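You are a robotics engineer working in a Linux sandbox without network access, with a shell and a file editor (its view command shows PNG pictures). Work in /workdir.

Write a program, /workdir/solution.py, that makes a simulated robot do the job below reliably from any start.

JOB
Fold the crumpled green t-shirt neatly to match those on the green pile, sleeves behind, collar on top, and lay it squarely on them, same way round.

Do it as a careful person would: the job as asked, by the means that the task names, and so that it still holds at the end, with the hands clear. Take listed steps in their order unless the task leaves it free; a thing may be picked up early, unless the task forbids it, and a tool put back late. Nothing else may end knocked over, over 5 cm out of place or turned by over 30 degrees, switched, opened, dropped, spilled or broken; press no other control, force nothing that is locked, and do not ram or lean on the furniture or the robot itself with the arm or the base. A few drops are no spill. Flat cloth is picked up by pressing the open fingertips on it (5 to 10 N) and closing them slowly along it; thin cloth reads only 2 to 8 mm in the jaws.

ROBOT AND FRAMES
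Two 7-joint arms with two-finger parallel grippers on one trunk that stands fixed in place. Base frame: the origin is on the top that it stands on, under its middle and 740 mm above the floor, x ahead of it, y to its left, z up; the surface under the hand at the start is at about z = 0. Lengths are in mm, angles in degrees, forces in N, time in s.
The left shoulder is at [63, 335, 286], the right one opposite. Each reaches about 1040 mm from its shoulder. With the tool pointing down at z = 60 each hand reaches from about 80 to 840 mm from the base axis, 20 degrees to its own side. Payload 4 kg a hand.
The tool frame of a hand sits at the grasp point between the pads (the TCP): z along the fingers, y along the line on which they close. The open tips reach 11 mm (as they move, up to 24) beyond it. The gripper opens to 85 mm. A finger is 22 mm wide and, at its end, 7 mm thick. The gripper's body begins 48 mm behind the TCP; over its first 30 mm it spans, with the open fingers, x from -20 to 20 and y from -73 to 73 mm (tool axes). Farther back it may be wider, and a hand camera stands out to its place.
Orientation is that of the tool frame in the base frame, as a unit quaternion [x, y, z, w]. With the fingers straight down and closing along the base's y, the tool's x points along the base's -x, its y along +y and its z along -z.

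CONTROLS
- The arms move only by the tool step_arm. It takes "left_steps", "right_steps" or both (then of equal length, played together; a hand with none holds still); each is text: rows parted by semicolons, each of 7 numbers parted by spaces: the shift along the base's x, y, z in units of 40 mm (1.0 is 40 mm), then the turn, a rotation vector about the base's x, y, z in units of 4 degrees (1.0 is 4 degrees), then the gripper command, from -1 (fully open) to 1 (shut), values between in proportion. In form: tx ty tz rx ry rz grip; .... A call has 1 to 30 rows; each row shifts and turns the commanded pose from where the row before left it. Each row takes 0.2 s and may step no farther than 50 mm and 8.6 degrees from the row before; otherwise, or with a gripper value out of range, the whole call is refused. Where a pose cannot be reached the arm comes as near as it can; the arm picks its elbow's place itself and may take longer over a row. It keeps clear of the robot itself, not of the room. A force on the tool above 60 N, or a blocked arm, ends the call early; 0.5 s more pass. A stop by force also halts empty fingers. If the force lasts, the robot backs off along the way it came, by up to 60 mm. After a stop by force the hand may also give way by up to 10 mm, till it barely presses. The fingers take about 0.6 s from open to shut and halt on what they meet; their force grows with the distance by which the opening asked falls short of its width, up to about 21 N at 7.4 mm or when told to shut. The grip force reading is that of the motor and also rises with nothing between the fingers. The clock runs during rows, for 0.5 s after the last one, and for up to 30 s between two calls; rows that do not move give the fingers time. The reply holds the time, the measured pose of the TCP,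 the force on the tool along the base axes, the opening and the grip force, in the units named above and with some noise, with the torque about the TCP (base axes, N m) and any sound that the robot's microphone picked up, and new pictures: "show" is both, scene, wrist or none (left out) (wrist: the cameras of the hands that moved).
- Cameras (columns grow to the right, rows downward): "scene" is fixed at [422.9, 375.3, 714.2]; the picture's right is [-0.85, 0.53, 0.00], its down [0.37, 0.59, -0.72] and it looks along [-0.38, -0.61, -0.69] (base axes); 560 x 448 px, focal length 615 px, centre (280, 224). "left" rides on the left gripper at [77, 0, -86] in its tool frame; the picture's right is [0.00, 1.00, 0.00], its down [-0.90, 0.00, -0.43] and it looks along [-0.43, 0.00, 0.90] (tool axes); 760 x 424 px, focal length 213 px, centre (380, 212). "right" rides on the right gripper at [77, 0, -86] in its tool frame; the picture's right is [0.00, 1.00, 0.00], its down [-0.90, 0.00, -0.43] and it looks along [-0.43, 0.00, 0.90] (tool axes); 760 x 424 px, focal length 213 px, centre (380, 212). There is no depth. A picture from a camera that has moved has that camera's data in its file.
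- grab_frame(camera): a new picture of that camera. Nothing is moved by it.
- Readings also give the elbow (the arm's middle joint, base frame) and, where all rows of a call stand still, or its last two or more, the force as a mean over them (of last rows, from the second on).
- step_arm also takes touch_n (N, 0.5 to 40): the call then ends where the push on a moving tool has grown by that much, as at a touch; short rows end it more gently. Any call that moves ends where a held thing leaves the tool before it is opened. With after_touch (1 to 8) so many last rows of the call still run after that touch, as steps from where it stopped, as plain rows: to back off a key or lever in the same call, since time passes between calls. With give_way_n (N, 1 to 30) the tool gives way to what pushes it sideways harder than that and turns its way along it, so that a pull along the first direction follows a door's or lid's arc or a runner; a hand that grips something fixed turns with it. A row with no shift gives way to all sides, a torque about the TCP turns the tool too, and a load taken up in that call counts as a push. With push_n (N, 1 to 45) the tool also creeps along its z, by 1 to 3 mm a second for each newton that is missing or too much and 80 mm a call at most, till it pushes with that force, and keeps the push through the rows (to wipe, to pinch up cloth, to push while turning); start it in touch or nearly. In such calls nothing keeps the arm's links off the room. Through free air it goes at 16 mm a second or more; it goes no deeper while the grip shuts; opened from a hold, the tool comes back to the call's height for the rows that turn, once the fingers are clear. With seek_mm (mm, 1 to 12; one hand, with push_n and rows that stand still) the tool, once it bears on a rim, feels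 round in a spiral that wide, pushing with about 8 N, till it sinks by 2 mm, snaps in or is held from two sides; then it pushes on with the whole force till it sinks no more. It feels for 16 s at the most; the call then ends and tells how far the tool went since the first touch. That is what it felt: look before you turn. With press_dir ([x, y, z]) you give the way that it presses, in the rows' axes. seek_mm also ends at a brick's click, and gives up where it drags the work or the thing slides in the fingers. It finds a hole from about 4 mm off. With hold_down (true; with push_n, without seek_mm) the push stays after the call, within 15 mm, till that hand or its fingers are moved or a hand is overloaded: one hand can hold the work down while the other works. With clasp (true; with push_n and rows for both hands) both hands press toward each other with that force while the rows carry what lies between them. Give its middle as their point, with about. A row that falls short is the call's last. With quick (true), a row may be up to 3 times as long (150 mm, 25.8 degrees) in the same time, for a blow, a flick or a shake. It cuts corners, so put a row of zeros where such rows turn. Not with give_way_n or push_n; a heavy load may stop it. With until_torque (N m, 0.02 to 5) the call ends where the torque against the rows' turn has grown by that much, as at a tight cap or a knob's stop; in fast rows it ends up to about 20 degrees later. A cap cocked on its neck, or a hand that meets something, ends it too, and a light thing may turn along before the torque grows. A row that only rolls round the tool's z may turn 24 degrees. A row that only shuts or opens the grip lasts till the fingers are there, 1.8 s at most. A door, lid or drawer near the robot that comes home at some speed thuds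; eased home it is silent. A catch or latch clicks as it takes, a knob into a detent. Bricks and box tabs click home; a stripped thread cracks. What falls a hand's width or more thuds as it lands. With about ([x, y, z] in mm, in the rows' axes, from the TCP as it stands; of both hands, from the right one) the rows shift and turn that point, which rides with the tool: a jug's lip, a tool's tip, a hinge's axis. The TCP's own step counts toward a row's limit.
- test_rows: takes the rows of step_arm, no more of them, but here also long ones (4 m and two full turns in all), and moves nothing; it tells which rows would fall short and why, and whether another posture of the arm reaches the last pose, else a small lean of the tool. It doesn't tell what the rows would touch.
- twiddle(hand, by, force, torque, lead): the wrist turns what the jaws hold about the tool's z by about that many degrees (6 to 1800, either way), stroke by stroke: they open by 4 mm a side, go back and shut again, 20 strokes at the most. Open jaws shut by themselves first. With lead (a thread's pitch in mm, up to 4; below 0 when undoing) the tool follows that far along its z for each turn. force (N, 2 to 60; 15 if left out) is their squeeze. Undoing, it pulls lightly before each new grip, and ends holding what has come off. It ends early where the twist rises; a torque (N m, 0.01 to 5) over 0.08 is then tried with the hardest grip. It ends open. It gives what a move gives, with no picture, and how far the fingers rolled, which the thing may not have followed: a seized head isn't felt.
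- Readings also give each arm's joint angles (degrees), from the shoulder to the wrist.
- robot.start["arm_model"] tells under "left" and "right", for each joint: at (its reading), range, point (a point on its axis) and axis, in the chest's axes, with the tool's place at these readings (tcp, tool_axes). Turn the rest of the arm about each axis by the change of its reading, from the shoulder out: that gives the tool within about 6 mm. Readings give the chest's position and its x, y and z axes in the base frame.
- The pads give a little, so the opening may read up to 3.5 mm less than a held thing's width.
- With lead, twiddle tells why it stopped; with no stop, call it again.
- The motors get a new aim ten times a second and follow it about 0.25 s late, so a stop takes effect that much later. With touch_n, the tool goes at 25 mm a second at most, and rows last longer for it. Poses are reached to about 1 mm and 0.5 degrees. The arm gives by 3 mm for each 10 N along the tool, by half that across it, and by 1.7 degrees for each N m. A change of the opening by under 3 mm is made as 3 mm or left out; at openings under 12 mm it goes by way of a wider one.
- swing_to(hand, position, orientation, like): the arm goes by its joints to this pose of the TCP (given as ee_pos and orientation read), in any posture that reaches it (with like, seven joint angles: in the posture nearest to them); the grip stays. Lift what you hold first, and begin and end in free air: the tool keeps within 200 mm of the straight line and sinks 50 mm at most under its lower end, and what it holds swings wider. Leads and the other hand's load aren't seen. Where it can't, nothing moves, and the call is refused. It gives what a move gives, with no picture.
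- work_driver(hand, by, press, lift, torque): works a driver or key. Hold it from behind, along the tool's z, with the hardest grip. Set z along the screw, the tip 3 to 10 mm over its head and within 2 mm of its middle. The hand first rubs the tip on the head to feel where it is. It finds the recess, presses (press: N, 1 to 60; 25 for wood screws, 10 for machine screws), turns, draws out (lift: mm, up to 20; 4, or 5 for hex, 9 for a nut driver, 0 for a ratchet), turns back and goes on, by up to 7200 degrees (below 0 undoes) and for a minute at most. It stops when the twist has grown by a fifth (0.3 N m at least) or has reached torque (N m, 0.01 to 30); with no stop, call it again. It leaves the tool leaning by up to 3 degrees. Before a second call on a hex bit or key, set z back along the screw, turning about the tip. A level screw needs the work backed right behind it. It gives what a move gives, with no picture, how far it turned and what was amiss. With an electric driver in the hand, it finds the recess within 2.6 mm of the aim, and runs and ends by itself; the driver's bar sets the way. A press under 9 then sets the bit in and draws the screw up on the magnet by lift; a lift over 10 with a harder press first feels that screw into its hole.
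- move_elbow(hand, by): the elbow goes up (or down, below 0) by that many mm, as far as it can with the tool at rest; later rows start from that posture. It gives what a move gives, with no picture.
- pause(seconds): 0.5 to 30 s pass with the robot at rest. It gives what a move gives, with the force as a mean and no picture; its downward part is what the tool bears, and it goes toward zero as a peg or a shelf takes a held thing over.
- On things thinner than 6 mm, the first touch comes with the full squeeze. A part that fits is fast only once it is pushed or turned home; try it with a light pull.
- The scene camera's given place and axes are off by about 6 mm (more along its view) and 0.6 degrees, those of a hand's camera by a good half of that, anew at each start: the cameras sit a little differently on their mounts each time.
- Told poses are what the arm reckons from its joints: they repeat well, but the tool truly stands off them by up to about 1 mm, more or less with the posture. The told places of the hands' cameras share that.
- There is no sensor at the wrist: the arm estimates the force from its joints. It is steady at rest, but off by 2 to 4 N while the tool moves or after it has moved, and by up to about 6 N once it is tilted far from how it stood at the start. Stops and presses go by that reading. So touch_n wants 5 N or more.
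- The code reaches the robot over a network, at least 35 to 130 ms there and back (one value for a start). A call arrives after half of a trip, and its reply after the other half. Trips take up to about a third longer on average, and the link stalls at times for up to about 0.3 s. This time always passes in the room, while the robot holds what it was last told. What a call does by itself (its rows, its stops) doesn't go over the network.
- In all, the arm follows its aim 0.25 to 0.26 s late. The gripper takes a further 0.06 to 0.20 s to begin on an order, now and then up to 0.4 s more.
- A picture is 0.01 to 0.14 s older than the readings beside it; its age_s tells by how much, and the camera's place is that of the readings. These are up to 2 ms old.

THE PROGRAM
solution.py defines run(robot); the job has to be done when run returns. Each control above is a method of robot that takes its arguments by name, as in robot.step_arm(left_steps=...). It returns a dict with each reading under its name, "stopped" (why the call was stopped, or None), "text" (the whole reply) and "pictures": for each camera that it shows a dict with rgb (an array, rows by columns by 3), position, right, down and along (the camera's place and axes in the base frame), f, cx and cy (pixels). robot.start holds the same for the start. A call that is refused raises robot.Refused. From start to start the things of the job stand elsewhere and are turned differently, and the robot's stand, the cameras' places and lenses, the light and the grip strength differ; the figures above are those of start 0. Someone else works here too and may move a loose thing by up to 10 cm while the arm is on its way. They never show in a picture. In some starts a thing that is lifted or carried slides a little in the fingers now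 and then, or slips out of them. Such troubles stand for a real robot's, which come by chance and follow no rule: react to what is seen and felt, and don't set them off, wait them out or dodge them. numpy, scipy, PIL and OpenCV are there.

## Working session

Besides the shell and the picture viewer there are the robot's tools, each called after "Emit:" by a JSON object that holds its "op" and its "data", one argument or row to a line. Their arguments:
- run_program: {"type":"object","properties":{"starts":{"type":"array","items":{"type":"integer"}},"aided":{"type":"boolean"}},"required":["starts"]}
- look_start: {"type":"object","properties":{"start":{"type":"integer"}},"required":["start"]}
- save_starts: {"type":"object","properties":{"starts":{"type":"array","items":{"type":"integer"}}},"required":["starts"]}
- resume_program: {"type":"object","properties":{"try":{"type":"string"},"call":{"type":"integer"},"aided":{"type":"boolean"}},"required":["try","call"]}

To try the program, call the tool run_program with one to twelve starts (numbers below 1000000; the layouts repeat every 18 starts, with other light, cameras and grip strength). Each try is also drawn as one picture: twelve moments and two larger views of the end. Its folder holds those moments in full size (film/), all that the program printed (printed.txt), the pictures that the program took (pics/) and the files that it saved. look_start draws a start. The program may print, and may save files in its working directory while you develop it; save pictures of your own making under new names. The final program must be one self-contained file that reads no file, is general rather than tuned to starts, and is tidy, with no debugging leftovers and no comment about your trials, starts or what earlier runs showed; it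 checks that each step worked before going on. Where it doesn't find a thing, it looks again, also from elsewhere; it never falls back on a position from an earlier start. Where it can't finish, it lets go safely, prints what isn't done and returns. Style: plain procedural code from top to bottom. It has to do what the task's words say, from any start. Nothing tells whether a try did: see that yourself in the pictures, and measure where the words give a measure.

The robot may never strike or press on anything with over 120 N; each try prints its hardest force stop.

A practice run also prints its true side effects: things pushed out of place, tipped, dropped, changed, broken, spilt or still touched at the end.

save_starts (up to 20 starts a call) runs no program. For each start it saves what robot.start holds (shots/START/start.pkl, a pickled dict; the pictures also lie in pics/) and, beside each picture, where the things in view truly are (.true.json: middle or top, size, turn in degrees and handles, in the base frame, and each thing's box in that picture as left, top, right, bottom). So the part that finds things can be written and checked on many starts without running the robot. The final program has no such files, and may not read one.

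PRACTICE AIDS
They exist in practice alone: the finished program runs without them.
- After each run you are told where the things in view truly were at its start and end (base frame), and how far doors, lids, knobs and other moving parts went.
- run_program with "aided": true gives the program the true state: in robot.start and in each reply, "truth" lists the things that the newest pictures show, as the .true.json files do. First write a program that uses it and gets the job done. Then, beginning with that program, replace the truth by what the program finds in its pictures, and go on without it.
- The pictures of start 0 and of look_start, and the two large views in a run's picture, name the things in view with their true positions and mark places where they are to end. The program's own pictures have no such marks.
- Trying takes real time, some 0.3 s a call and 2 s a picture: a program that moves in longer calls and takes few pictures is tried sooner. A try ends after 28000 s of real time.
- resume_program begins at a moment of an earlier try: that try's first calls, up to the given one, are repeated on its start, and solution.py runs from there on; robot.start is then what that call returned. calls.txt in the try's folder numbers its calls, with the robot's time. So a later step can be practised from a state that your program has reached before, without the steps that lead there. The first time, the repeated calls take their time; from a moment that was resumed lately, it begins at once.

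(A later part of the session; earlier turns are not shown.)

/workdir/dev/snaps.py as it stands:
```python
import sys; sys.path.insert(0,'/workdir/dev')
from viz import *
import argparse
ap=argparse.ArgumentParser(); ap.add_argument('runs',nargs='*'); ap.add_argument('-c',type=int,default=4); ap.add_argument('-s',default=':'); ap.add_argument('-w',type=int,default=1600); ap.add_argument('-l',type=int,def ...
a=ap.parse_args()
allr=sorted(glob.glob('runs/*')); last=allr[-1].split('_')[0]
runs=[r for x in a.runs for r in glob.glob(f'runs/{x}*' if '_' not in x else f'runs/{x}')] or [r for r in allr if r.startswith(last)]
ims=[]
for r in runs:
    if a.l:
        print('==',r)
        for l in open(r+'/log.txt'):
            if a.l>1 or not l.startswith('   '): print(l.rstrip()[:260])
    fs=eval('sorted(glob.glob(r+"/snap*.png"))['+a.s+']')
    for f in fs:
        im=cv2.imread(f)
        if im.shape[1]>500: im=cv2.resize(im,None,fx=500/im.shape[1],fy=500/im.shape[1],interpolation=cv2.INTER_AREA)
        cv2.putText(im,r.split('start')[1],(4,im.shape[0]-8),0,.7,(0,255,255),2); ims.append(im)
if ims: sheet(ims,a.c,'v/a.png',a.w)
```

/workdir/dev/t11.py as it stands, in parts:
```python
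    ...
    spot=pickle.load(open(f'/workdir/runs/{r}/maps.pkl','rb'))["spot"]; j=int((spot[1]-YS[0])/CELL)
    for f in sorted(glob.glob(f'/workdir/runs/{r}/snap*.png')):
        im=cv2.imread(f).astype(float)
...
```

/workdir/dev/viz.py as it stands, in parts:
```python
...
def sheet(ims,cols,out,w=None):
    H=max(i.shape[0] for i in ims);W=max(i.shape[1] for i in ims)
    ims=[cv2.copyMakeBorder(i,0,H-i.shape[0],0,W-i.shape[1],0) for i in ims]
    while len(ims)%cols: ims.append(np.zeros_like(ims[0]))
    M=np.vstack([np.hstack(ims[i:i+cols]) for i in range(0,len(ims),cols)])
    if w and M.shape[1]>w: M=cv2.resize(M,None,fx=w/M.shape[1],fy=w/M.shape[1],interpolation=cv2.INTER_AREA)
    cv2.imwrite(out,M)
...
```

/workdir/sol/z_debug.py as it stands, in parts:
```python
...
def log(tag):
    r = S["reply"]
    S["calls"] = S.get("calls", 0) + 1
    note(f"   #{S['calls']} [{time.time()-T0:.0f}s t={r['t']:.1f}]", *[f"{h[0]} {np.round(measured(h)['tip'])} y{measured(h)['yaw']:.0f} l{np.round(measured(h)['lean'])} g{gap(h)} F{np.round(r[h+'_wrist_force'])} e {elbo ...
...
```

View /workdir/v/a.png

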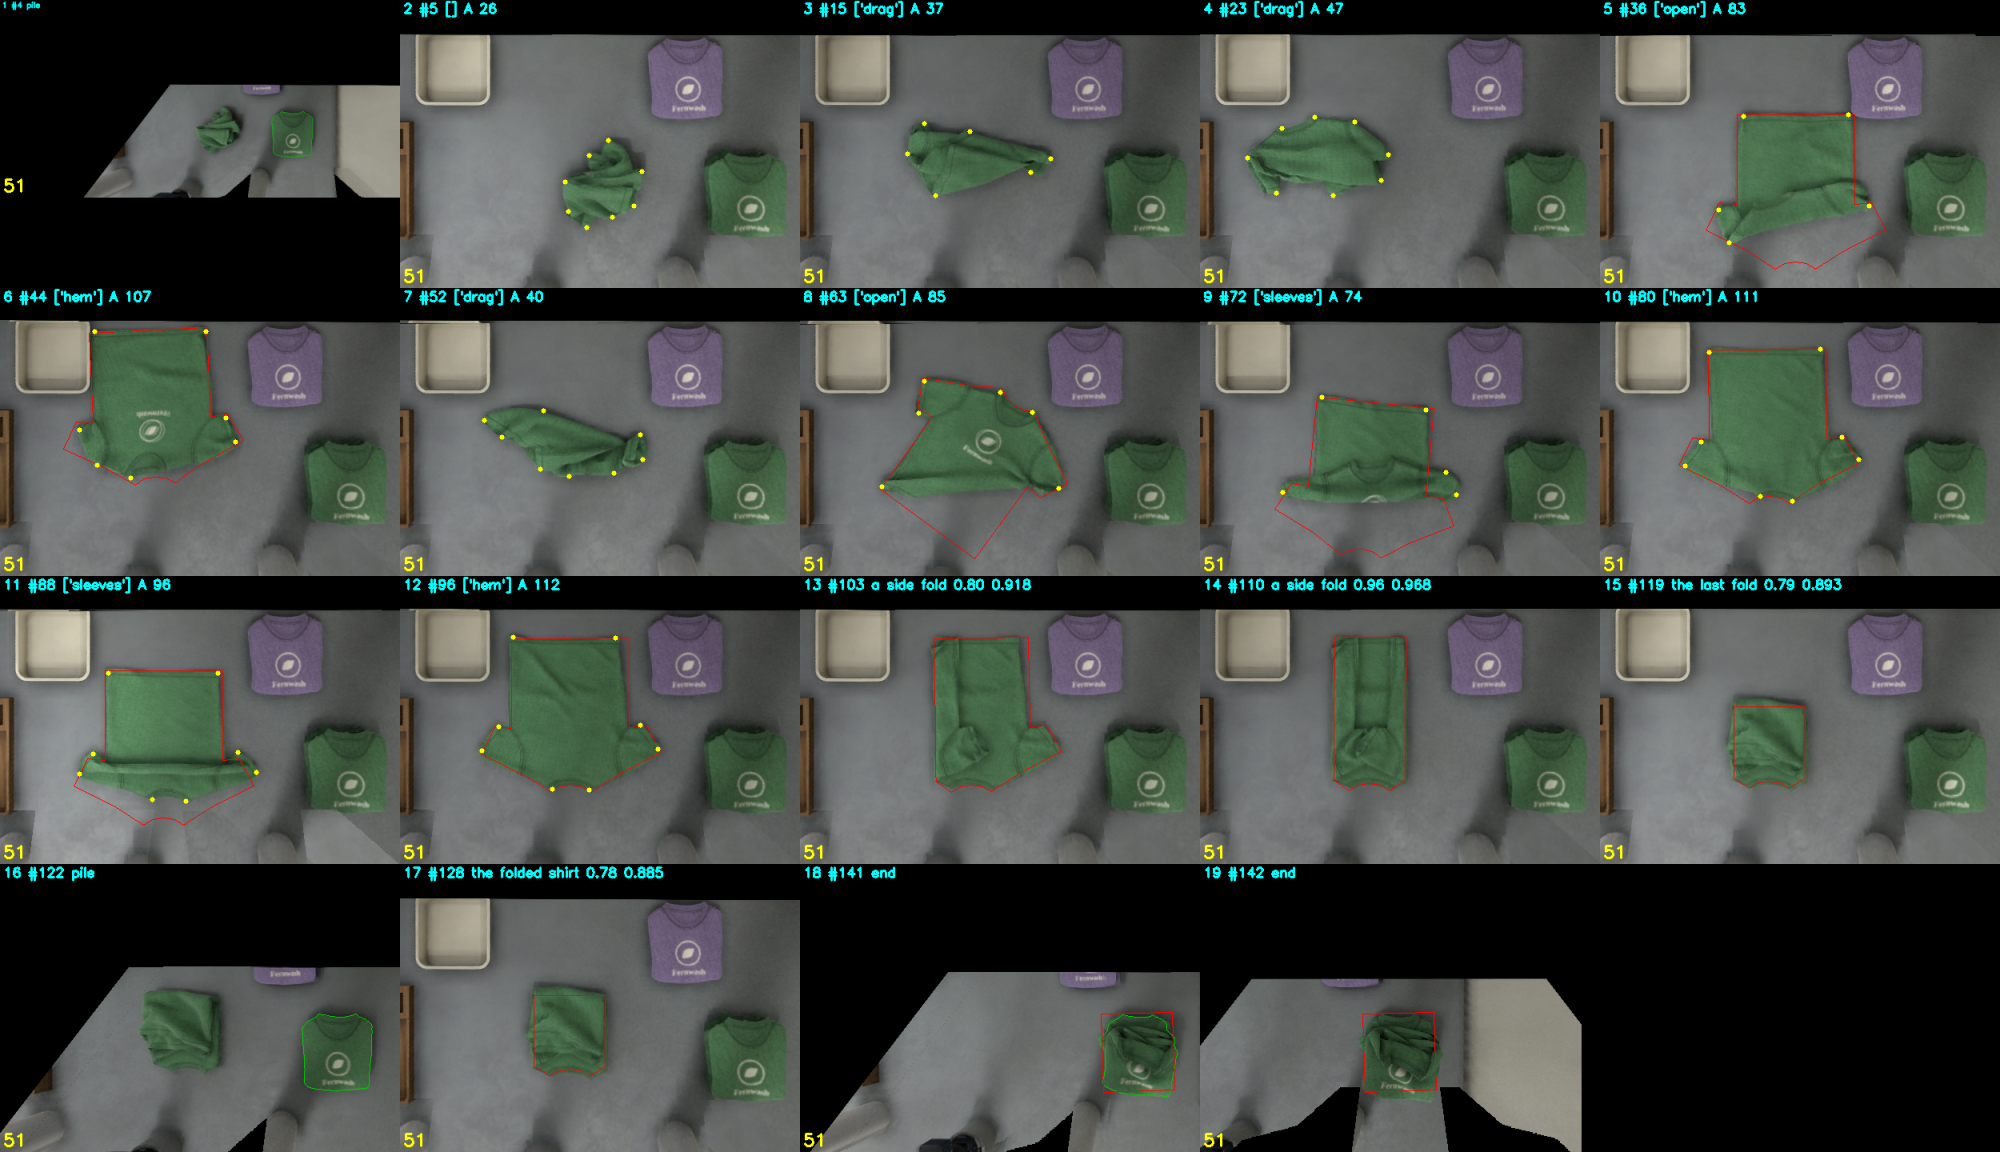

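```bash
cd /workdir; awk '/#110 /,/#142 /' runs/064_start51/log.txt | cut -c1-250
```

```text
   #110 [1730s t=396.2] l [416.  90. 401.] y180 l[ 0. -0.] g84.7 F[ 0. -1.  1.] e -10 j 41 16 10 66 -3 98 -31 | r [ 415. -212.  402.] y180 l[ 0. -0.] g85.3 F[-2.  0. -2.] e -7 j 28 8 11 76 -1 96 -17 |
   truth [[593, -26, 11], [595, -130, 14], [305, -36, 21], [310, -85, 15]] neck [227.0, -70.0, 2.0] open 0.56 top 29.0
CHECK a side fold [221.3 -64.8  -0.2] 0.96 0.968 50:-87/89 110:-89/91 180:-88/88 250:-90/92 310:-88/88 370:-84/80 u 5/385
   chosen 38 -29 31 [(270, array([ -2.5, -10. ])), (90, array([-2.5, 10. ]))]
   #111 [1735s t=400.2] l [604.  -5. 102.] y269 l[ -2. -10.] g30.7 F[ 0. -0.  1.] e -55 j 37 53 24 60 -31 71 -100 | r [ 601. -129.  102.] y90 l[-3. 10.] g31.6 F[-1.  1. -1.] e -61 j 27 46 24 74 -30 66 -87 |
   #112 [1736s t=401.3] l [603.  -4.  34.] y270 l[ -3. -10.] g30.7 F[0. 1. 2.] e -57 j 36 57 22 64 -33 63 -98 | r [ 601. -129.   35.] y90 l[-2. 10.] g31.6 F[-1. -0. -1.] e -61 j 26 51 22 78 -32 58 -83 |
   #113 [1744s t=403.1] l [603.  -4.   3.] y269 l[ -3. -10.] g30.7 F[0. 1. 1.] e -61 j 37 60 23 65 -35 60 -96 | r [ 601. -129.    4.] y90 l[-2. 10.] g31.6 F[-1. -1.  2.] e -60 j 25 54 21 78 -33 55 -82 |
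   #114 [1765s t=405.8] l [589.  -4.  19.] y270 l[ -2. -10.] g1.7 F[0. 0. 0.] e -63 j 38 57 23 69 -35 59 -96 | r [ 588. -130.   20.] y90 l[-2.  9.] g2.9 F[ 1.  1. -1.] e -62 j 26 51 21 82 -33 54 -82 |
   #115 [1802s t=410.4] l [289.  -3.  23.] y269 l[ 22. -10.] g1.7 F[-0. -0.  1.] e -67 j 87 35 24 136 -30 -7 -128 | r [ 286. -129.   24.] y90 l[13.  1.] g2.3 F[0. 0. 0.] e -50 j 68 28 21 143 -26 2 -114 |
   #116 [1814s t=413.0] l [261.  -3. 109.] y270 l[ 9. -4.] g30.4 F[-0. -1. -0.] e -74 j 93 22 37 122 -15 33 -136 | r [ 257. -128.  110.] y90 l[9. 4.] g30.4 F[ 0. -1. -0.] e -53 j 96 10 53 140 -11 25 -125 |
ELBOW OFF left 30 [ 100.7   24.7   48.7  121.9  -23.    34.9 -127.3] [92.6, 22.4, 37.3, 121.5, -14.8, 33.0, -136.1]
   #117 [1818s t=416.3] l [418.  90. 402.] y180 l[ 0. -0.] g85.3 F[ 0. -1.  0.] e -37 j 53 17 29 66 -8 99 -26 | r [ 416. -212.  403.] y180 l[0. 0.] g85.3 F[-0.  2. -2.] e -48 j 59 10 52 77 -8 97 -9 |
ELBOW OFF right 29 [ 69.9  13.   68.3  77.1 -12.2  97.6  -3.7] [59.1, 9.9, 51.6, 76.8, -8.0, 96.6, -8.7]
   truth [[290, 5, 10], [269, -131, 18], [304, -35, 16], [310, -85, 14]] neck [227.0, -70.0, 2.0] open 0.34 top 43.0
   #118 [1820s t=418.5] l [418.  90. 402.] y180 l[ 0. -0.] g85.3 F[-0.  0. -0.] e 3 j 34 16 0 65 0 98 -33 | r [ 416. -211.  403.] y180 l[0. 0.] g85.3 F[-1.  1. -2.] e -48 j 59 10 52 77 -8 96 -9 |
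   #119 [1823s t=421.8] l [418.  90. 401.] y180 l[ 0. -0.] g85.3 F[-0.  0. -0.] e 3 j 34 16 0 65 0 98 -33 | r [ 416. -211.  403.] y180 l[0. 0.] g85.3 F[-1.  0. -1.] e 4 j 18 8 -1 75 0 96 -18 |
CHECK the last fold [228.2 -64.5  -0.1] 0.79 0.893 50:-87/89 110:-91/105 180:-91/93 u -2/224
   #120 [1828s t=424.8] l [440. 333. 299.] y180 l[-0. -0.] g85.3 F[-0. -0.  1.] e -8 j 8 10 11 93 -2 78 3 | r [ 297. -440.  290.] y180 l[0. 0.] g85.3 F[ 1.  2. -0.] e 20 j -4 -7 19 111 2 75 22 |
   #121 [1830s t=426.2] l [441. 333. 300.] y180 l[ 0. -0.] g85.3 F[-0. -0.  1.] e -8 j 8 10 11 93 -2 78 3 | r [ 298. -530.  290.] y180 l[0. 0.] g85.3 F[-0.  1. -1.] e -0 j -11 0 30 105 0 75 41 |
   #122 [1832s t=428.6] l [441. 333. 300.] y180 l[ 0. -0.] g85.3 F[ 0. -0.  1.] e -8 j 8 10 11 93 -2 78 3 | r [ 298. -530.  290.] y180 l[0. 0.] g85.3 F[-0.  1. -2.] e 3 j -36 1 4 104 0 75 40 |
print height 57 0.9838658352069892
pile 57 (array([ 288.6, -485.5, -178.5]), array([195.2, 178.2]))
   #123 [1835s t=431.5] l [440. 333. 300.] y180 l[ 0. -0.] g85.3 F[ 0. -0.  1.] e -8 j 8 10 11 93 -2 78 3 | r [ 289. -486.  107.] y180 l[ 0. -0.] g39.7 F[1. 0. 1.] e 1 j -32 13 2 132 -1 36 36 |
   #124 [1836s t=432.3] l [440. 333. 300.] y180 l[ 0. -0.] g85.3 F[ 0. -0.  1.] e -8 j 8 10 11 93 -2 78 3 | r [ 287. -486.   75.] y180 l[-0.  0.] g39.7 F[-0.  1.  1.] e 1 j -33 18 2 134 -2 28 36 |
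   #125 [1839s t=434.2] l [441. 333. 300.] y180 l[ 0. -0.] g85.3 F[ 0. -0.  1.] e -8 j 8 10 11 93 -2 78 3 | r [ 289. -486.   57.] y180 l[0. 0.] g39.7 F[-0.  1. -1.] e 1 j -33 21 2 135 -2 24 36 |
   #126 [1841s t=435.4] l [441. 333. 300.] y180 l[ 0. -0.] g85.3 F[ 0. -0.  1.] e -8 j 8 10 11 93 -2 78 3 | r [ 289. -486.  177.] y180 l[ 0. -0.] g39.7 F[-1. -0. -2.] e 3 j -32 4 3 124 0 52 35 |
felt 58.611890900900995 57
   #127 [1845s t=438.0] l [415.  89. 399.] y180 l[0. 0.] g85.3 F[-0.  0.  2.] e 6 j 33 16 -2 66 1 98 -34 | r [ 415. -210.  400.] y180 l[-0. -0.] g84.7 F[-1.  0.  0.] e 23 j 1 10 -22 75 4 96 -22 |
   truth [[290, 5, 10], [269, -131, 18], [304, -35, 16], [310, -85, 14]] neck [227.0, -70.0, 2.0] open 0.34 top 43.0
   #128 [1846s t=439.6] l [415.  90. 399.] y180 l[ 0. -0.] g85.3 F[-0.  1.  2.] e 7 j 33 16 -2 66 1 98 -34 | r [ 415. -210.  400.] y180 l[-0.  0.] g84.7 F[-1.  1. -1.] e 7 j 15 9 -5 75 1 96 -19 |
CHECK the folded shirt [227.1 -65.5   0. ] 0.78 0.885 50:-89/91 110:-91/105 180:-91/93 u -1/223
   chosen 22 -11 15 [(255, array([  2.3, -11. ])), (270, array([3.4, 0. ]))]
   #129 [1854s t=444.8] l [296.  19.  99.] y255 l[  2. -11.] g72.5 F[-1.  0.  1.] e -1 j 50 20 2 123 -13 28 -111 | r [ 276. -126.  100.] y270 l[3. 0.] g84.7 F[-1.  0. -0.] e 40 j 28 16 -21 131 15 33 29 |
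   #130 [1855s t=446.1] l [297.  19.  31.] y255 l[  2. -11.] g72.5 F[-0. -1.  0.] e 11 j 46 30 -2 127 -18 14 -106 | r [ 276. -126.   32.] y270 l[ 4. -0.] g84.7 F[0. 0. 1.] e 34 j 37 27 -11 136 26 17 18 |
   #131 [1870s t=448.8] l [297.  18.   4.] y255 l[  2. -11.] g72.5 F[-0.  0. -0.] e 20 j 45 35 -5 128 -19 8 -105 | r [ 277. -125.   -8.] y270 l[4. 0.] g85.3 F[-0.  0.  3.] e 11 j 45 34 -2 137 31 8 13 |
   #132 [1878s t=449.9] l [297.  18.  -3.] y255 l[  3. -11.] g73.1 F[0. 0. 4.] e 23 j 44 36 -5 128 -19 7 -104 | r [ 277. -125.   -8.] y270 l[ 4. -0.] g85.3 F[-0.  0.  4.] e 13 j 44 34 -2 137 31 8 13 |
   #133 [1902s t=452.5] l [331.  10.  12.] y256 l[  2. -11.] g8.4 F[1. 0. 0.] e 15 j 42 35 -3 122 -18 14 -103 | r [ 330. -126.    9.] y270 l[3. 0.] g5.5 F[-2.  1.  8.] e 41 j 30 33 -12 129 29 18 22 |
   #134 [1950s t=459.2] l [ 164. -420.  228.] y257 l[-15. -21.] g8.4 F[0. 1. 1.] e 10 j 73 56 -3 34 -18 75 -148 | r [ 169. -557.  224.] y272 l[-17.  10.] g5.5 F[ 1. -2. -1.] e -4 j -47 11 8 110 7 77 144 |
   #135 [1981s t=463.2] l [ 293. -417.   80.] y257 l[-23. -26.] g8.4 F[-0.  1.  1.] e 22 j 57 70 -10 34 -26 66 -128 | r [ 297. -554.   76.] y272 l[-28.   9.] g5.5 F[-1. -1.  4.] e -7 j -33 41 4 98 7 70 124 |
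   #136 [1998s t=465.8] l [ 348. -415.  164.] y257 l[ -3. -24.] g35.7 F[0. 0. 0.] e 3 j 63 61 1 33 -16 66 -136 | r [ 351. -553.  161.] y272 l[-11.   4.] g36.0 F[-0. -0. -0.] e 3 j -34 24 1 100 4 66 124 |
   #137 [2005s t=470.9] l [342. 333. 300.] y180 l[-0. -0.] g85.3 F[-0. -0.  0.] e 7 j 11 -4 11 107 1 77 0 | r [ 336. -486.  129.] y182 l[-0.  0.] g85.3 F[-0. -0. -0.] e -22 j -16 14 17 123 -6 43 38 |
   #138 [2024s t=474.7] l [342. 333. 300.] y180 l[-0. -0.] g85.3 F[-0.  0.  0.] e 7 j 11 -4 11 107 1 77 -1 | r [ 364. -486.  129.] y182 l[0. 0.] g85.3 F[ 1. -1. -1.] e -24 j -14 17 16 119 -7 44 37 |
   #139 [2027s t=477.3] l [342. 333. 300.] y180 l[-0. -0.] g85.3 F[-0. -0.  0.] e 7 j 11 -4 11 107 1 77 0 | r [ 298. -443.  288.] y180 l[0. 0.] g85.3 F[-1.  0. -2.] e 14 j -9 -6 15 111 1 75 24 |
   #140 [2029s t=478.5] l [341. 334. 300.] y180 l[-0. -0.] g85.3 F[-0. -0.  0.] e 7 j 11 -4 11 107 1 77 0 | r [ 298. -533.  288.] y180 l[0. 0.] g85.3 F[ 0. -0.  1.] e -0 j -17 1 25 105 -1 75 42 |
   #141 [2031s t=480.9] l [342. 333. 300.] y180 l[-0. -0.] g85.3 F[-0.  0.  1.] e 7 j 11 -4 11 107 1 77 0 | r [ 298. -533.  288.] y180 l[-0.  0.] g85.3 F[ 0. -1.  1.] e 3 j -41 2 0 104 0 75 41 |
print height 94 0.8473719694522646
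INSPECT 94 57 346 502 overhang 17 shift [13.8 -6.1]
   #142 [2035s t=483.0] l [342. 333. 300.] y180 l[-0. -0.] g85.3 F[-0.  0.  1.] e 7 j 11 -4 11 107 1 77 0 | r [ 299. -486.  230.] y180 l[-0.  0.] g85.3 F[-2.  0. -0.] e 4 j -37 1 -4 116 0 63 33 |
```

```bash
cd /workdir; python3 - <<'E'
import sys; sys.path.insert(0,'dev')
from viz import *
ims=[]
for r in sorted(glob.glob('runs/064_*')):
    L=open(r+'/log.txt').read().split('\n')
    fs=sorted(glob.glob(r+'/snap*.png'))
    # snaps: find the last-fold snap by order of notes
    n=0; idx=[]
    for l in L:
        if l.startswith(('pile ','SPREAD','CHECK','INSPECT')):
            n+=1
            if l.startswith('CHECK the last'): idx.append(n)
    for i in idx:
        for k in (i-1,i):
            im=cv2.imread(fs[k-1])[20:260,130:330]
            im=cv2.resize(im,None,fx=1.6,fy=1.6,interpolation=cv2.INTER_CUBIC)
            cv2.putText(im,r.split('start')[1],(4,im.shape[0]-8),0,.7,(0,255,255),2); ims.append(im)
sheet(ims,6,'v/a.png',1920)
E
```

```text
(no output)
```

View /workdir/v/a.png

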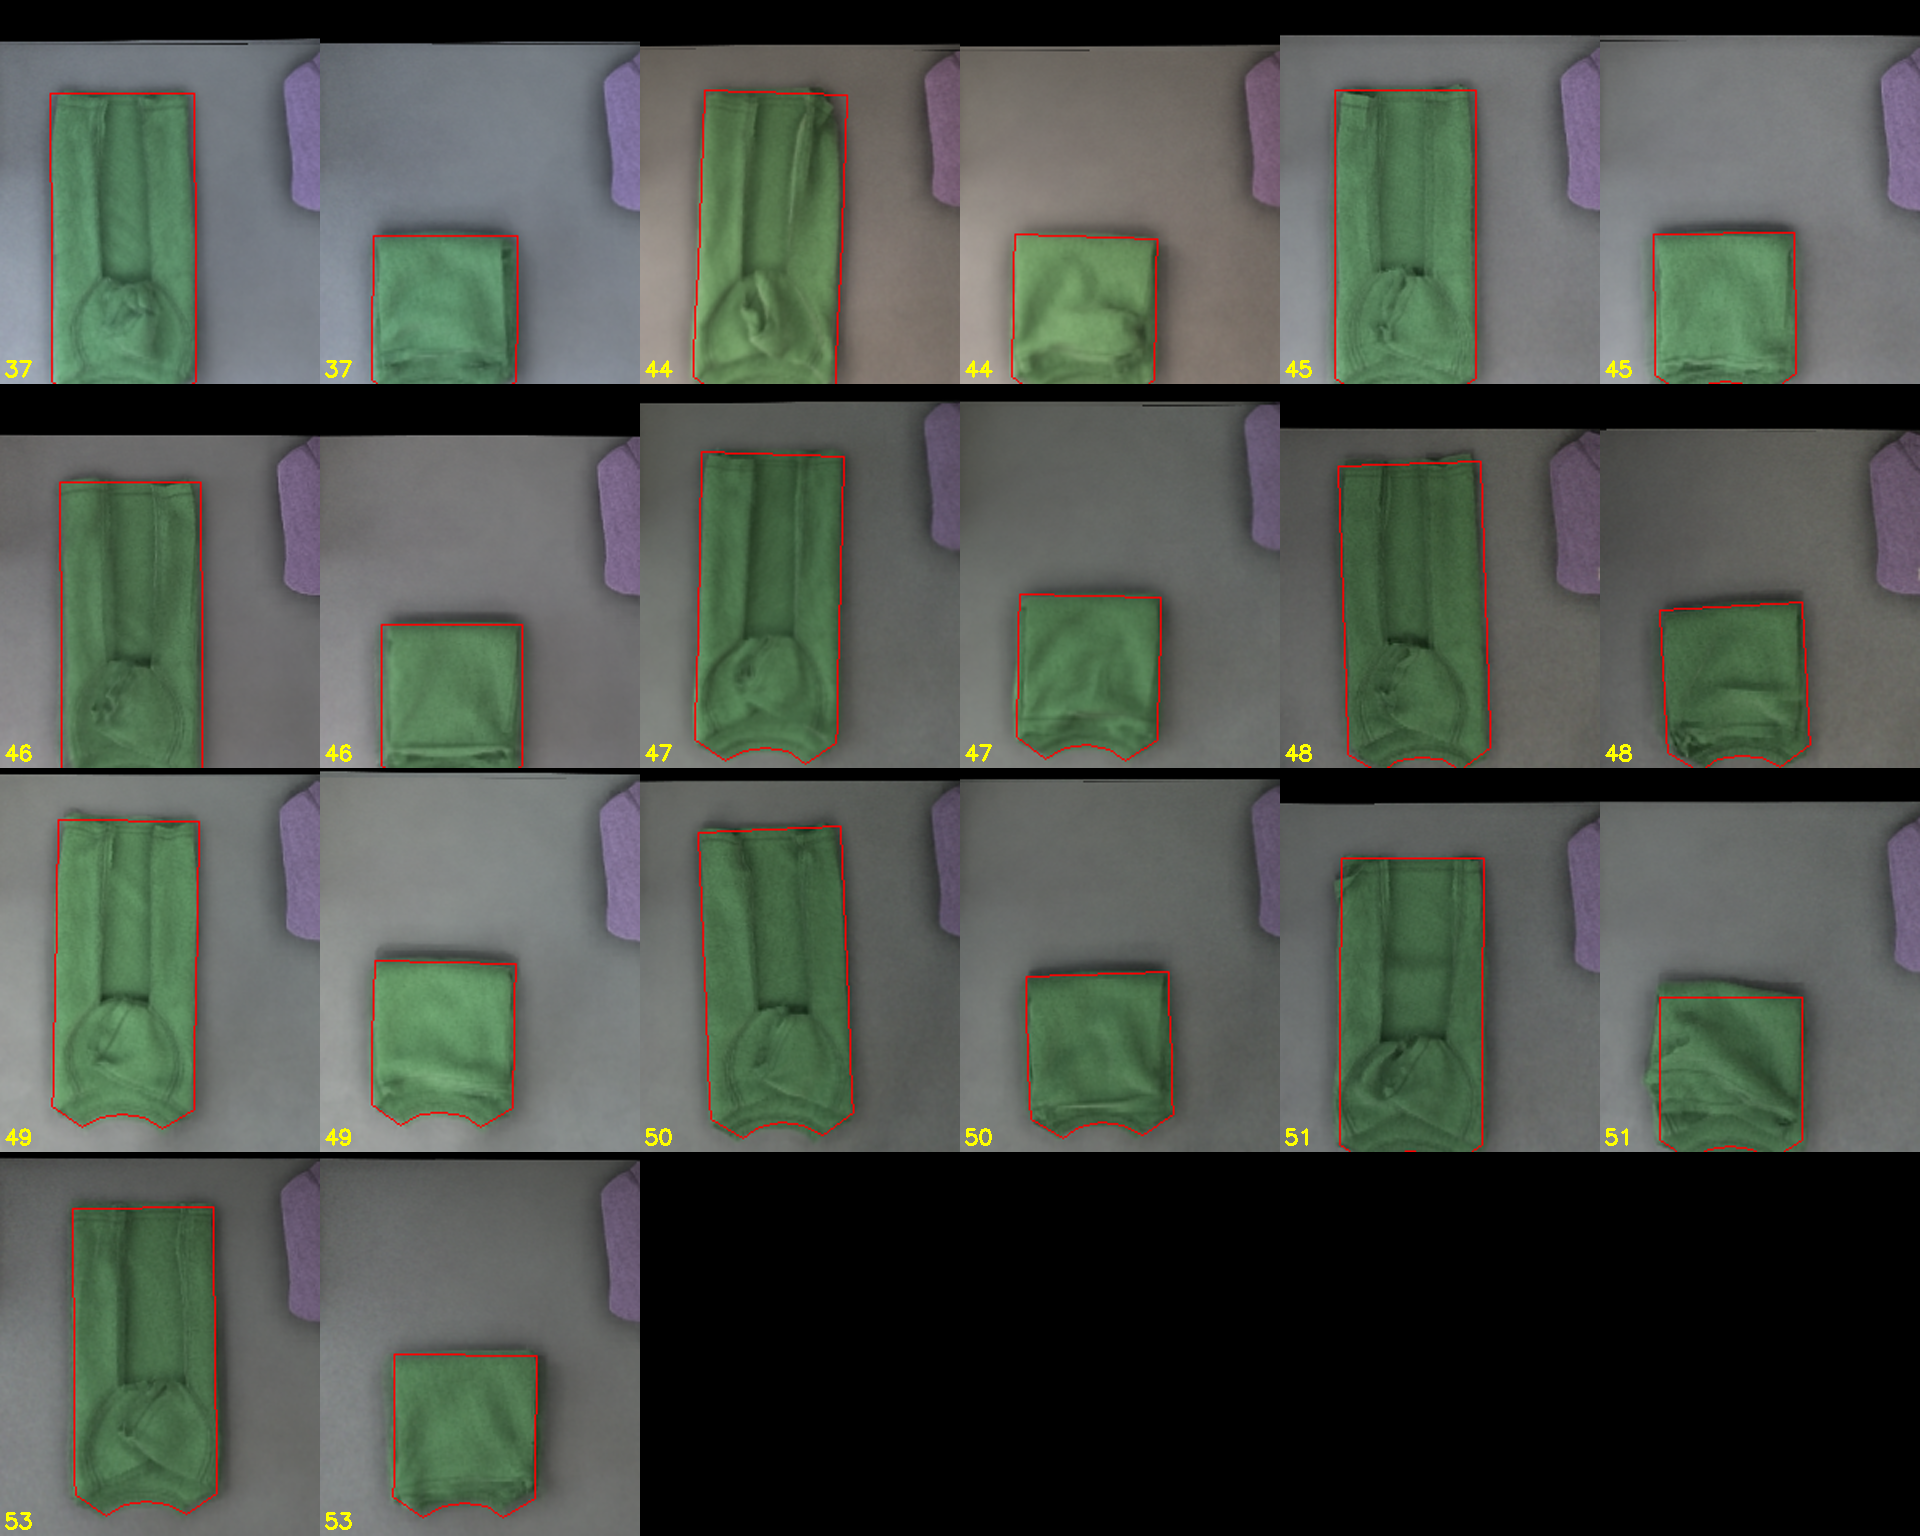

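```bash
cd /workdir; cat > dev/gaps.py <<'E'
import sys,glob,re
for r in sorted(g for p in sys.argv[1:] for g in glob.glob(f'runs/{p}*')):
    L=open(r+'/log.txt').read().split('\n')
    out=[];cur=[];on=False
    for l in L:
        if l.startswith('   flat?'): cur=[];out=[]
        m=re.findall(r' g([\d.]+) F',l)
        if len(m)==2 and max(map(float,m))<13: cur.append('/'.join(m))
        if l.startswith(('CHECK','INSPECT')):
            out.append(' '.join(cur[:1]+cur[-1:]));cur=[]
            if l.startswith('INSPECT'): break
    print(r[5:],' | '.join(o for o in out if o))
E
python3 dev/gaps.py 060 063 064; grep -h "flat?" runs/064_*/log.txt | cut -c1-120
```

```text
060_start21 2.4/4.8 2.4/4.4 | 2.4/2.4 2.4/2.0 | 3.2/6.4 3.2/6.0 | 4.8/7.2 4.8/6.8
060_start23 
060_start25 2.9/2.9 2.9/2.9 | 2.6/2.9 2.6/2.9 | 3.2/3.2 3.2/3.2 | 6.1/7.0 6.1/7.7 | 8.0/7.7 7.7/7.0
063_start23 2.4/2.8 2.4/2.8 | 1.6/2.0 1.6/2.0 | 2.8/2.0 2.8/2.0 | 6.8/6.4 6.8/6.4
063_start34 
063_start36 1.9/1.9 1.6/1.9 | 2.4/1.9 2.4/1.9 | 2.7/4.1 2.4/4.1 | 5.9/6.5 5.9/6.8 | 6.5/7.3 5.9/6.8
064_start37 
064_start38 
064_start42 
064_start44 1.9/1.6 1.9/1.6 | 2.9/1.9 2.9/1.9 | 2.9/2.9 2.9/2.9 | 4.8/6.1 4.5/6.1 | 4.8/8.3 4.8/8.0
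064_start45 2.9/2.9 2.9/2.4 | 2.9/2.4 2.9/2.4 | 3.5/2.9 3.5/2.9 | 5.9/5.3 5.9/5.5 | 7.3/7.7 6.8/7.7
064_start46 2.0/2.0 2.0/2.0 | 2.6/2.3 2.6/2.3 | 2.3/2.6 2.3/2.6 | 7.3/2.0 7.3/2.0 | 6.9/7.9 6.9/7.6
064_start47 2.0/2.0 1.6/2.0 | 2.0/2.0 2.0/2.0 | 3.2/3.2 3.2/3.2 | 5.9/7.2 5.9/6.8
064_start48 1.9/1.9 1.6/1.9 | 3.7/1.9 3.1/1.9 | 4.0/2.5 4.0/2.5 | 7.1/7.1 7.8/7.8 | 5.6/8.1 5.3/7.8
064_start49 2.0/2.9 2.0/2.9 | 2.0/2.9 2.0/2.9 | 2.9/2.9 2.9/2.9 | 7.2/7.2 7.2/7.2
064_start50 2.3/1.6 2.3/1.6 | 2.0/2.0 2.0/1.6 | 2.3/2.9 2.3/2.9 | 6.0/6.4 5.6/6.4
064_start51 2.3/2.3 2.3/2.3 | 2.3/2.3 2.3/2.3 | 1.7/2.9 1.7/2.3 | 8.4/5.5 8.4/5.5
064_start53 2.3/2.9 2.3/2.3 | 2.0/1.6 2.0/1.6 | 3.2/3.2 3.2/3.2 | 4.4/4.0 4.4/4.0
   flat? 0.6240045128749668 [-112.2   31.6] 208.35311370696036 [103.8 -31.1   8.7] [212. -12.   0.]
   flat? 0.9184766137993736 [7.2 3. ] 214.43807258351686 [219.8  -7.9  -0.3] [212. -12.   0.]
   flat? 0.8694842358359579 [-78.7  -9.3] 214.37551454374665 [135.1   0.3 357.3] [212. -12.   0.]
   flat? 0.9334296174386189 [ 1.6 -3.5] 213.27312398738135 [212.9  -6.   -0.9] [212. -12.   0.]
   flat? 0.868537168648321 [-78.6  -1.8] 213.650332935082 [134.9  -2.1  -1.3] [212. -12.   0.]
   flat? 0.9327367786044641 [3.6 2.9] 213.6541064519364 [214.9  -4.1  -0. ] [212. -12.   0.]
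   flat? 0.9177352601940431 [-72.6   1.1] 215.60426423253662 [141.3  11.8  -3.6] [212. -12.   0.]
   flat? 0.9450084033613445 [0.8 4. ] 220.66938512188764 [212.4  -2.3  -0.5] [212. -12.   0.]
   flat? 0.6798954213313669 [-90.9  -1. ] 196.98735106856086 [121.9  -1.  357.3] [212. -12.   0.]
   flat? 0.6416386836803224 [-92.8   2.8] 191.90993837369373 [160.3 -52.7  -2. ] [252. -60.   0.]
   flat? 0.8127639447278624 [-77.5  12.5] 204.61708667630205 [175.7 -60.8   1.6] [252. -60.   0.]
   flat? 0.9249234084099249 [ 78.  -39.4] 211.17292611116366 [ 330.3 -110.6    0.9] [252. -60.   0.]
   flat? 0.8472530428350481 [-80.   -0.7] 212.24001041195513 [173.9 -70.1   1.4] [252. -60.   0.]
   flat? 0.9411331615407784 [1.5 2.2] 210.66644133795361 [254.  -83.8   3.8] [252. -60.   0.]
   flat? 0.8329178737451998 [-81.   -3.2] 214.61120560343147 [171.9 -70.2   1. ] [252. -60.   0.]
   flat? 0.9407357859531773 [ 4.5 -2.8] 206.83630573579097 [256.8 -83.3   3. ] [252. -60.   0.]
   flat? 0.8434070544014498 [-80.2  -0.4] 212.52394785856927 [173.6 -83.    3.3] [252. -60.   0.]
   flat? 0.942482476439615 [ 1.3 -3.1] 213.06837687483775 [253.2 -71.4   1.2] [252. -60.   0.]
   flat? 0.6393300702560517 [-116.5    3.6] 208.18823852998435 [137.4 -83.8   3.7] [252. -60.   0.]
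   flat? 0.8931228330023226 [-4.9 -3.8] 208.28885773119896 [248.  -62.2   0. ] [252. -60.   0.]
   flat? 0.6410434208353971 [-108.4   -6.8] 222.65230621963119 [  96.9 -210.9   -1.9] [ 204. -212.    0.]
   flat? 0.9341248692953756 [ 3.9 -8.3] 218.40879705826833 [ 208.6 -219.5   -1.2] [ 204. -212.    0.]
   flat? 0.6448708681080371 [-104.3  -60.1] 217.08862848935064 [119.9  80.1 350.3] [220.  84.   0.]
   flat? 0.7386175984902099 [ 2.6 -1.3] 214.06019563932512 [222.9  76.2   0.9] [220.  84.   0.]
   flat? 0.7637623163062851 [-79.5   1.1] 218.89566241480847 [141.5  87.9  -1.1] [220.  84.   0.]
   flat? 0.846978786152351 [ 1.3 -1.8] 207.62957919707821 [221.   91.1  -0.5] [220.  84.   0.]
   flat? 0.8548403412347844 [-72.5   8.9] 222.76790072937558 [149.5  86.4   0. ] [220.  84.   0.]
   flat? 0.9493227618103733 [-2.3  6.1] 218.06036866013056 [215.1  89.6   0.4] [220.  84.   0.]
   flat? 0.6609829488465396 [-121.7   -9.9] 195.3115422664626 [ 85.2 102.  354.8] [204.  84.   0.]
   flat? 0.9428600086930355 [ 41.5 -23.6] 202.42311441523626 [244.5  46.2   1.6] [204.  84.   0.]
   flat? 0.8723820444504401 [-78.2   4.4] 205.80863168743917 [133.4  87.  359.9] [204.  84.   0.]
   flat? 0.9366068156834005 [  2.8 -13.2] 207.56753030454465 [204.4  69.2   0.4] [204.  84.   0.]
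   flat? 0.8600665389656216 [-86.7  -4. ] 208.21587462349623 [124.6  75.9   1.9] [204.  84.   0.]
   flat? 0.9477217115270155 [10.4  0.4] 213.42384534829313 [211.4  68.1   2.5] [204.  84.   0.]
   flat? 0.796529284164859 [-83.1  -0.5] 209.62882704261432 [122.9  91.2  -1.2] [204.  84.   0.]
   flat? 0.9516139744952179 [5.  1.1] 210.88459371165152 [206.4  75.9   1.4] [204.  84.   0.]
   flat? 0.7353078358208955 [-95.6  -2. ] 220.33798777024373 [149.8  42.6  -1.8] [244.  36.   0.]
   flat? 0.8756212177558403 [-5.6  0.7] 211.8340796472548 [238.9  53.   -1.8] [244.  36.   0.]
   flat? 0.8204672677907016 [-74.6   7.4] 218.99973056204325 [171.6  38.7   0.5] [244.  36.   0.]
   flat? 0.9543698128423104 [ 39.2 -27.4] 215.07286373997457 [283.4   7.2  -0.4] [244.  36.   0.]
   flat? 0.8315157578789395 [-82.4   1.6] 221.63817272773167 [163.7  36.5   0.4] [244.  36.   0.]
   flat? 0.9657959156299252 [-0.8 -4.5] 217.6685518309573 [241.8  37.3  -0.8] [244.  36.   0.]
   flat? 0.6312565513626834 [-122.7   19.1] 205.05556579528633 [ 91.3 142.3  -1.1] [212. 124.   0.]
   flat? 0.9350076815176007 [-2.3 -4.3] 210.5789176457582 [208.4 114.3   0.4] [212. 124.   0.]
   flat? 0.858255294867922 [-78.7   6. ] 215.20918967492992 [141.1 123.7   1.5] [212. 124.   0.]
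   flat? 0.960759577717283 [18.9 -5.5] 218.273167868607 [229.5 102.9   2.5] [212. 124.   0.]
   flat? 0.7996699892241379 [-76.   12.8] 221.78455537060722 [185.5 -21.7   2.9] [260. -20.   0.]
   flat? 0.958455276348101 [25.2 -5.5] 221.6061702557505 [286.3 -42.9   2.6] [260. -20.   0.]
   flat? 0.8906470944717527 [-76.9  -3. ] 218.93213919724639 [195.2 -16.   -1.4] [260. -20.   0.]
   flat? 0.9583375264164234 [1.6 1. ] 218.20849387043154 [262.2 -16.9  -0.5] [260. -20.   0.]
   flat? 0.7090952027528507 [-86.3  -6.8] 210.59175453912184 [166.2  31.7   1.3] [252.  44.   0.]
   flat? 0.6888082798096442 [-90.7   8.3] 225.10564802724167 [162.6  41.3   1.7] [252.  44.   0.]
   flat? 0.9313991232473312 [-0.4  5.6] 215.07778893500537 [251.2  45.8   0.7] [252.  44.   0.]
   flat? 0.8806835315798291 [-70.7   6.2] 214.6904978865731 [184.1  48.8   0.1] [252.  44.   0.]
   flat? 0.9568084404879658 [23.6  0.3] 219.2122482856641 [272.5  47.6  -0.4] [252.  44.   0.]
   flat? 0.8826576651849871 [-69.2   4.7] 217.90128799849472 [185.3  46.    0.4] [252.  44.   0.]
   flat? 0.9634803760436527 [26.7  3.2] 219.20123473932887 [274.9  50.8  -0.5] [252.  44.   0.]
   flat? 0.928939617083947 [-69.4   2.7] 216.5639201710472 [185.4  50.1  -0.5] [252.  44.   0.]
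   flat? 0.9588366596638656 [3.  0.6] 215.17535653824334 [252.   33.8   1.7] [252.  44.   0.]
   flat? 0.6848415834952106 [-133.7  -70.6] 183.26594634042803 [  86.9 -137.6    0.8] [220. -60.   0.]
   flat? 0.5642182479145704 [-133.8  -20. ] 210.34408294523922 [ 89.1 -45.5 353.1] [220. -60.   0.]
   flat? 0.9246357394071345 [0.2 0.4] 208.4902323340677 [219.5 -73.4   1.2] [220. -60.   0.]
   flat? 0.7797032996274614 [-83.6   9.4] 210.41124685476163 [138.5 -51.1  -1.3] [220. -60.   0.]
   flat? 0.9320863502279432 [-3.3  4.9] 215.5149549436421 [217.6 -69.2   0.5] [220. -60.   0.]
   flat? 0.6605902777777778 [-109.7   12. ] 206.74093323298686 [151.2 -61.1   0.6] [260. -68.   0.]
   flat? 0.6439895843633607 [-118.9   15.9] 200.91680824433442 [142.4 -57.1  -0.2] [260. -68.   0.]
   flat? 0.9563561021253844 [-0.4 -7.2] 213.44623403279314 [259.1 -84.7 361.6] [260. -68.   0.]
```

```bash
cd /workdir; for r in runs/064_*; do echo $r; grep -E "CHECK the|INSPECT" $r/log.txt | cut -c1-150; done; awk '/CHECK the folded/,/INSPECT/' runs/064_start53/log.txt | cut -c1-220; python3 dev/snaps.py 064_start42 -c 7 -w 2000 -s 8:
```

```text
runs/064_start37
CHECK the last fold [216.5  -8.2  -0.5] 0.92 0.924 50:-87/87 110:-89/89 180:-86/86 u 6/208
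CHECK the folded shirt [219.2  -7.5  -0.3] 0.97 0.931 50:-88/86 110:-88/86 180:-86/84 u 2/205
CHECK the folded shirt [334.9  -3.5  -1.4] 0.92 0.931 50:-89/89 110:-90/88 180:-86/86 u -4/206
runs/064_start38
runs/064_start42
runs/064_start44
CHECK the last fold [ 219.1 -205.8   -1.4] 0.94 0.93 50:-87/87 110:-86/88 180:-88/88 u 6/204
CHECK the folded shirt [ 220.7 -207.    -0.6] 0.97 0.945 50:-87/86 110:-84/88 180:-89/89 u 3/203
CHECK the folded shirt [ 331.8 -208.1   -0.8] 0.97 0.954 50:-87/89 110:-88/90 180:-86/86 u 1/204
INSPECT 90 60 502 545 overhang 9 shift [-13.4   1.7]
runs/064_start45
CHECK the last fold [224.5  85.9   0.5] 0.97 0.95 50:-88/86 110:-85/85 180:-83/85 u 1/204
CHECK the folded shirt [223.1  85.4   0.5] 0.97 0.949 50:-88/86 110:-86/86 180:-83/85 u 3/205
CHECK the folded shirt [339.2  82.5   1.9] 0.97 0.942 50:-86/86 110:-86/86 180:-83/84 u -3/207
INSPECT 92 66 507 546 overhang 3 shift [1.8 0.8]
runs/064_start46
CHECK the last fold [216.2  77.6  -0.1] 0.95 0.918 50:-80/84 110:-81/85 180:-81/83 u -0/204
CHECK the folded shirt [215.2  75.8  -0.3] 0.96 0.904 50:-78/86 110:-79/87 180:-79/83 u 1/205
CHECK the folded shirt [329.1  84.6  -2.5] 0.96 0.902 50:-86/86 110:-84/86 180:-81/86 u -5/210
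INSPECT 83 58 516 498 overhang 10 shift [ 5.4 -3.7]
runs/064_start47
CHECK the last fold [249.7  37.2  -1.4] 0.97 0.966 50:-86/90 110:-89/90 180:-87/85 u 4/207
CHECK the folded shirt [250.7  36.9  -1.4] 0.97 0.965 50:-86/90 110:-88/90 180:-87/86 u 1/205
INSPECT 92 63 541 550 overhang 5 shift [ 0.4 -6.3]
runs/064_start48
CHECK the last fold [236.8 107.5   3.2] 0.97 0.93 50:-85/86 110:-86/87 180:-86/85 u 2/206
CHECK the folded shirt [236.5 106.9   3.5] 0.96 0.929 50:-84/86 110:-86/87 180:-86/84 u 2/206
CHECK the folded shirt [350.6 118.8   1.8] 0.97 0.937 50:-85/86 110:-86/88 180:-87/85 u -0/206
INSPECT 89 63 566 538 overhang 10 shift [3.9 5.7]
runs/064_start49
CHECK the last fold [270.7 -12.7  -1.3] 0.97 0.958 50:-88/88 110:-89/87 180:-85/87 u 2/205
CHECK the folded shirt [271.7 -12.9  -1.3] 0.97 0.961 50:-88/88 110:-89/87 180:-83/87 u 1/205
INSPECT 79 56 533 478 overhang 6 shift [2.2 3.2]
runs/064_start50
CHECK the last fold [257.5  24.6   2. ] 0.97 0.963 50:-90/88 110:-91/90 180:-85/87 u -1/207
CHECK the folded shirt [257.9  25.3   1.7] 0.97 0.964 50:-91/87 110:-91/88 180:-85/88 u 1/206
INSPECT 89 62 567 525 overhang 5 shift [ 8.5 -6.2]
runs/064_start51
CHECK the last fold [228.2 -64.5  -0.1] 0.79 0.893 50:-87/89 110:-91/105 180:-91/93 u -2/224
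CHECK the folded shirt [227.1 -65.5   0. ] 0.78 0.885 50:-89/91 110:-91/105 180:-91/93 u -1/223
INSPECT 94 57 346 502 overhang 17 shift [13.8 -6.1]
runs/064_start53
CHECK the last fold [261.6 -88.9 359.4] 0.92 0.915 50:-93/92 110:-94/90 180:-89/91 u 10/201
CHECK the folded shirt [263.7 -85.7 358.1] 0.96 0.915 50:-93/90 110:-93/89 180:-89/92 u 7/203
INSPECT 87 62 371 503 overhang 18 shift [  0.9 -17.4]
CHECK the folded shirt [263.7 -85.7 358.1] 0.96 0.915 50:-93/90 110:-93/89 180:-89/92 u 7/203
   chosen 33 -7 19 [(253, array([  3.4, -11.5])), (268, array([ 7.7, -0.3]))]
   #123 [1698s t=407.0] l [297. -13. 100.] y253 l[  3. -11.] g53.6 F[ 0. -1.  0.] e -10 j 57 22 7 120 -16 28 -110 | r [ 296. -156.  100.] y268 l[ 8. -0.] g45.6 F[ 0. -1. -1.] e 28 j 28 13 -17 135 20 28 26 |
   #124 [1699s t=408.0] l [297. -13.  33.] y253 l[  3. -11.] g53.6 F[-0. -1. -1.] e 1 j 53 32 1 123 -21 15 -105 | r [ 296. -156.   32.] y268 l[ 8. -0.] g45.6 F[-1. -1. -1.] e 12 j 40 25 -3 140 35 12 11 |
   #125 [1711s t=409.8] l [297. -13.   2.] y253 l[  3. -11.] g54.0 F[1. 0. 3.] e 11 j 50 36 -2 124 -22 9 -103 | r [ 297. -156.    2.] y268 l[ 8. -0.] g45.6 F[ 1. -1.  4.] e -18 j 48 32 8 142 39 2 8 |
   #126 [1748s t=413.1] l [320. -21.  18.] y253 l[  3. -12.] g4.4 F[ 0. -1. -2.] e 4 j 50 35 0 120 -21 14 -102 | r [ 316. -156.   16.] y268 l[ 8. -0.] g4.0 F[-1. -2. -2.] e 7 j 39 29 0 138 38 9 11 |
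   #127 [1806s t=419.7] l [ 228. -415.  257.] y254 l[-17. -26.] g4.4 F[ 3. -2.  1.] e 4 j 67 54 1 34 -26 76 -137 | r [ 225. -549.  251.] y269 l[-17.   1.] g4.0 F[ 1. -2. -0.] e 1 j -38 8 3 107 10 78 126 |
   #128 [1845s t=423.7] l [ 385. -419.   83.] y254 l[-22. -37.] g4.4 F[3. 0. 2.] e 19 j 49 74 -8 31 -36 64 -112 | r [ 381. -553.   75.] y269 l[-28.   1.] g4.0 F[ 0. -0.  1.] e 2 j -25 45 1 88 11 73 109 |
   #129 [1857s t=426.4] l [ 439. -420.  166.] y253 l[ -0. -32.] g35.6 F[ 3. -2. -0.] e -3 j 58 63 4 32 -24 60 -122 | r [ 436. -555.  160.] y269 l[-11.   0.] g36.0 F[-0. -1. -1.] e 13 j -30 32 -3 88 7 70 113 |
   #130 [1861s t=430.9] l [440. 334. 301.] y180 l[0. 0.] g85.2 F[-2. -1.  1.] e -5 j 6 10 8 92 -1 78 2 | r [ 384. -485.  129.] y179 l[0. 0.] g85.2 F[ 0. -0. -1.] e -24 j -14 19 15 116 -7 46 32 |
   #131 [1880s t=434.6] l [440. 333. 301.] y180 l[0. 0.] g85.2 F[-2. -1.  0.] e -5 j 6 10 8 92 -1 78 2 | r [ 412. -486.  129.] y179 l[ 0. -0.] g85.2 F[ 0.  0. -3.] e -25 j -13 21 15 112 -7 47 30 |
   #132 [1883s t=436.6] l [440. 333. 301.] y180 l[0. 0.] g85.2 F[-2. -1.  1.] e -5 j 6 10 8 92 -1 78 2 | r [ 345. -439.  290.] y180 l[ 0. -0.] g85.2 F[-1.  0. -1.] e 3 j -7 0 13 106 0 74 21 |
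   #133 [1885s t=437.7] l [440. 333. 301.] y180 l[0. 0.] g85.2 F[-2. -1.  0.] e -5 j 6 10 8 92 -1 78 2 | r [ 345. -530.  290.] y180 l[ 0. -0.] g85.2 F[ 1. -0. -2.] e -10 j -16 6 21 100 -2 75 38 |
   #134 [1886s t=439.9] l [440. 333. 301.] y180 l[0. 0.] g85.2 F[-2. -1.  0.] e -5 j 6 10 8 92 -1 78 2 | r [ 345. -530.  290.] y180 l[ 0. -0.] g85.2 F[ 1. -1. -0.] e 9 j -42 6 -7 99 1 75 34 |
print height 87 0.9490458259625825
INSPECT 87 62 371 503 overhang 18 shift [  0.9 -17.4]
```

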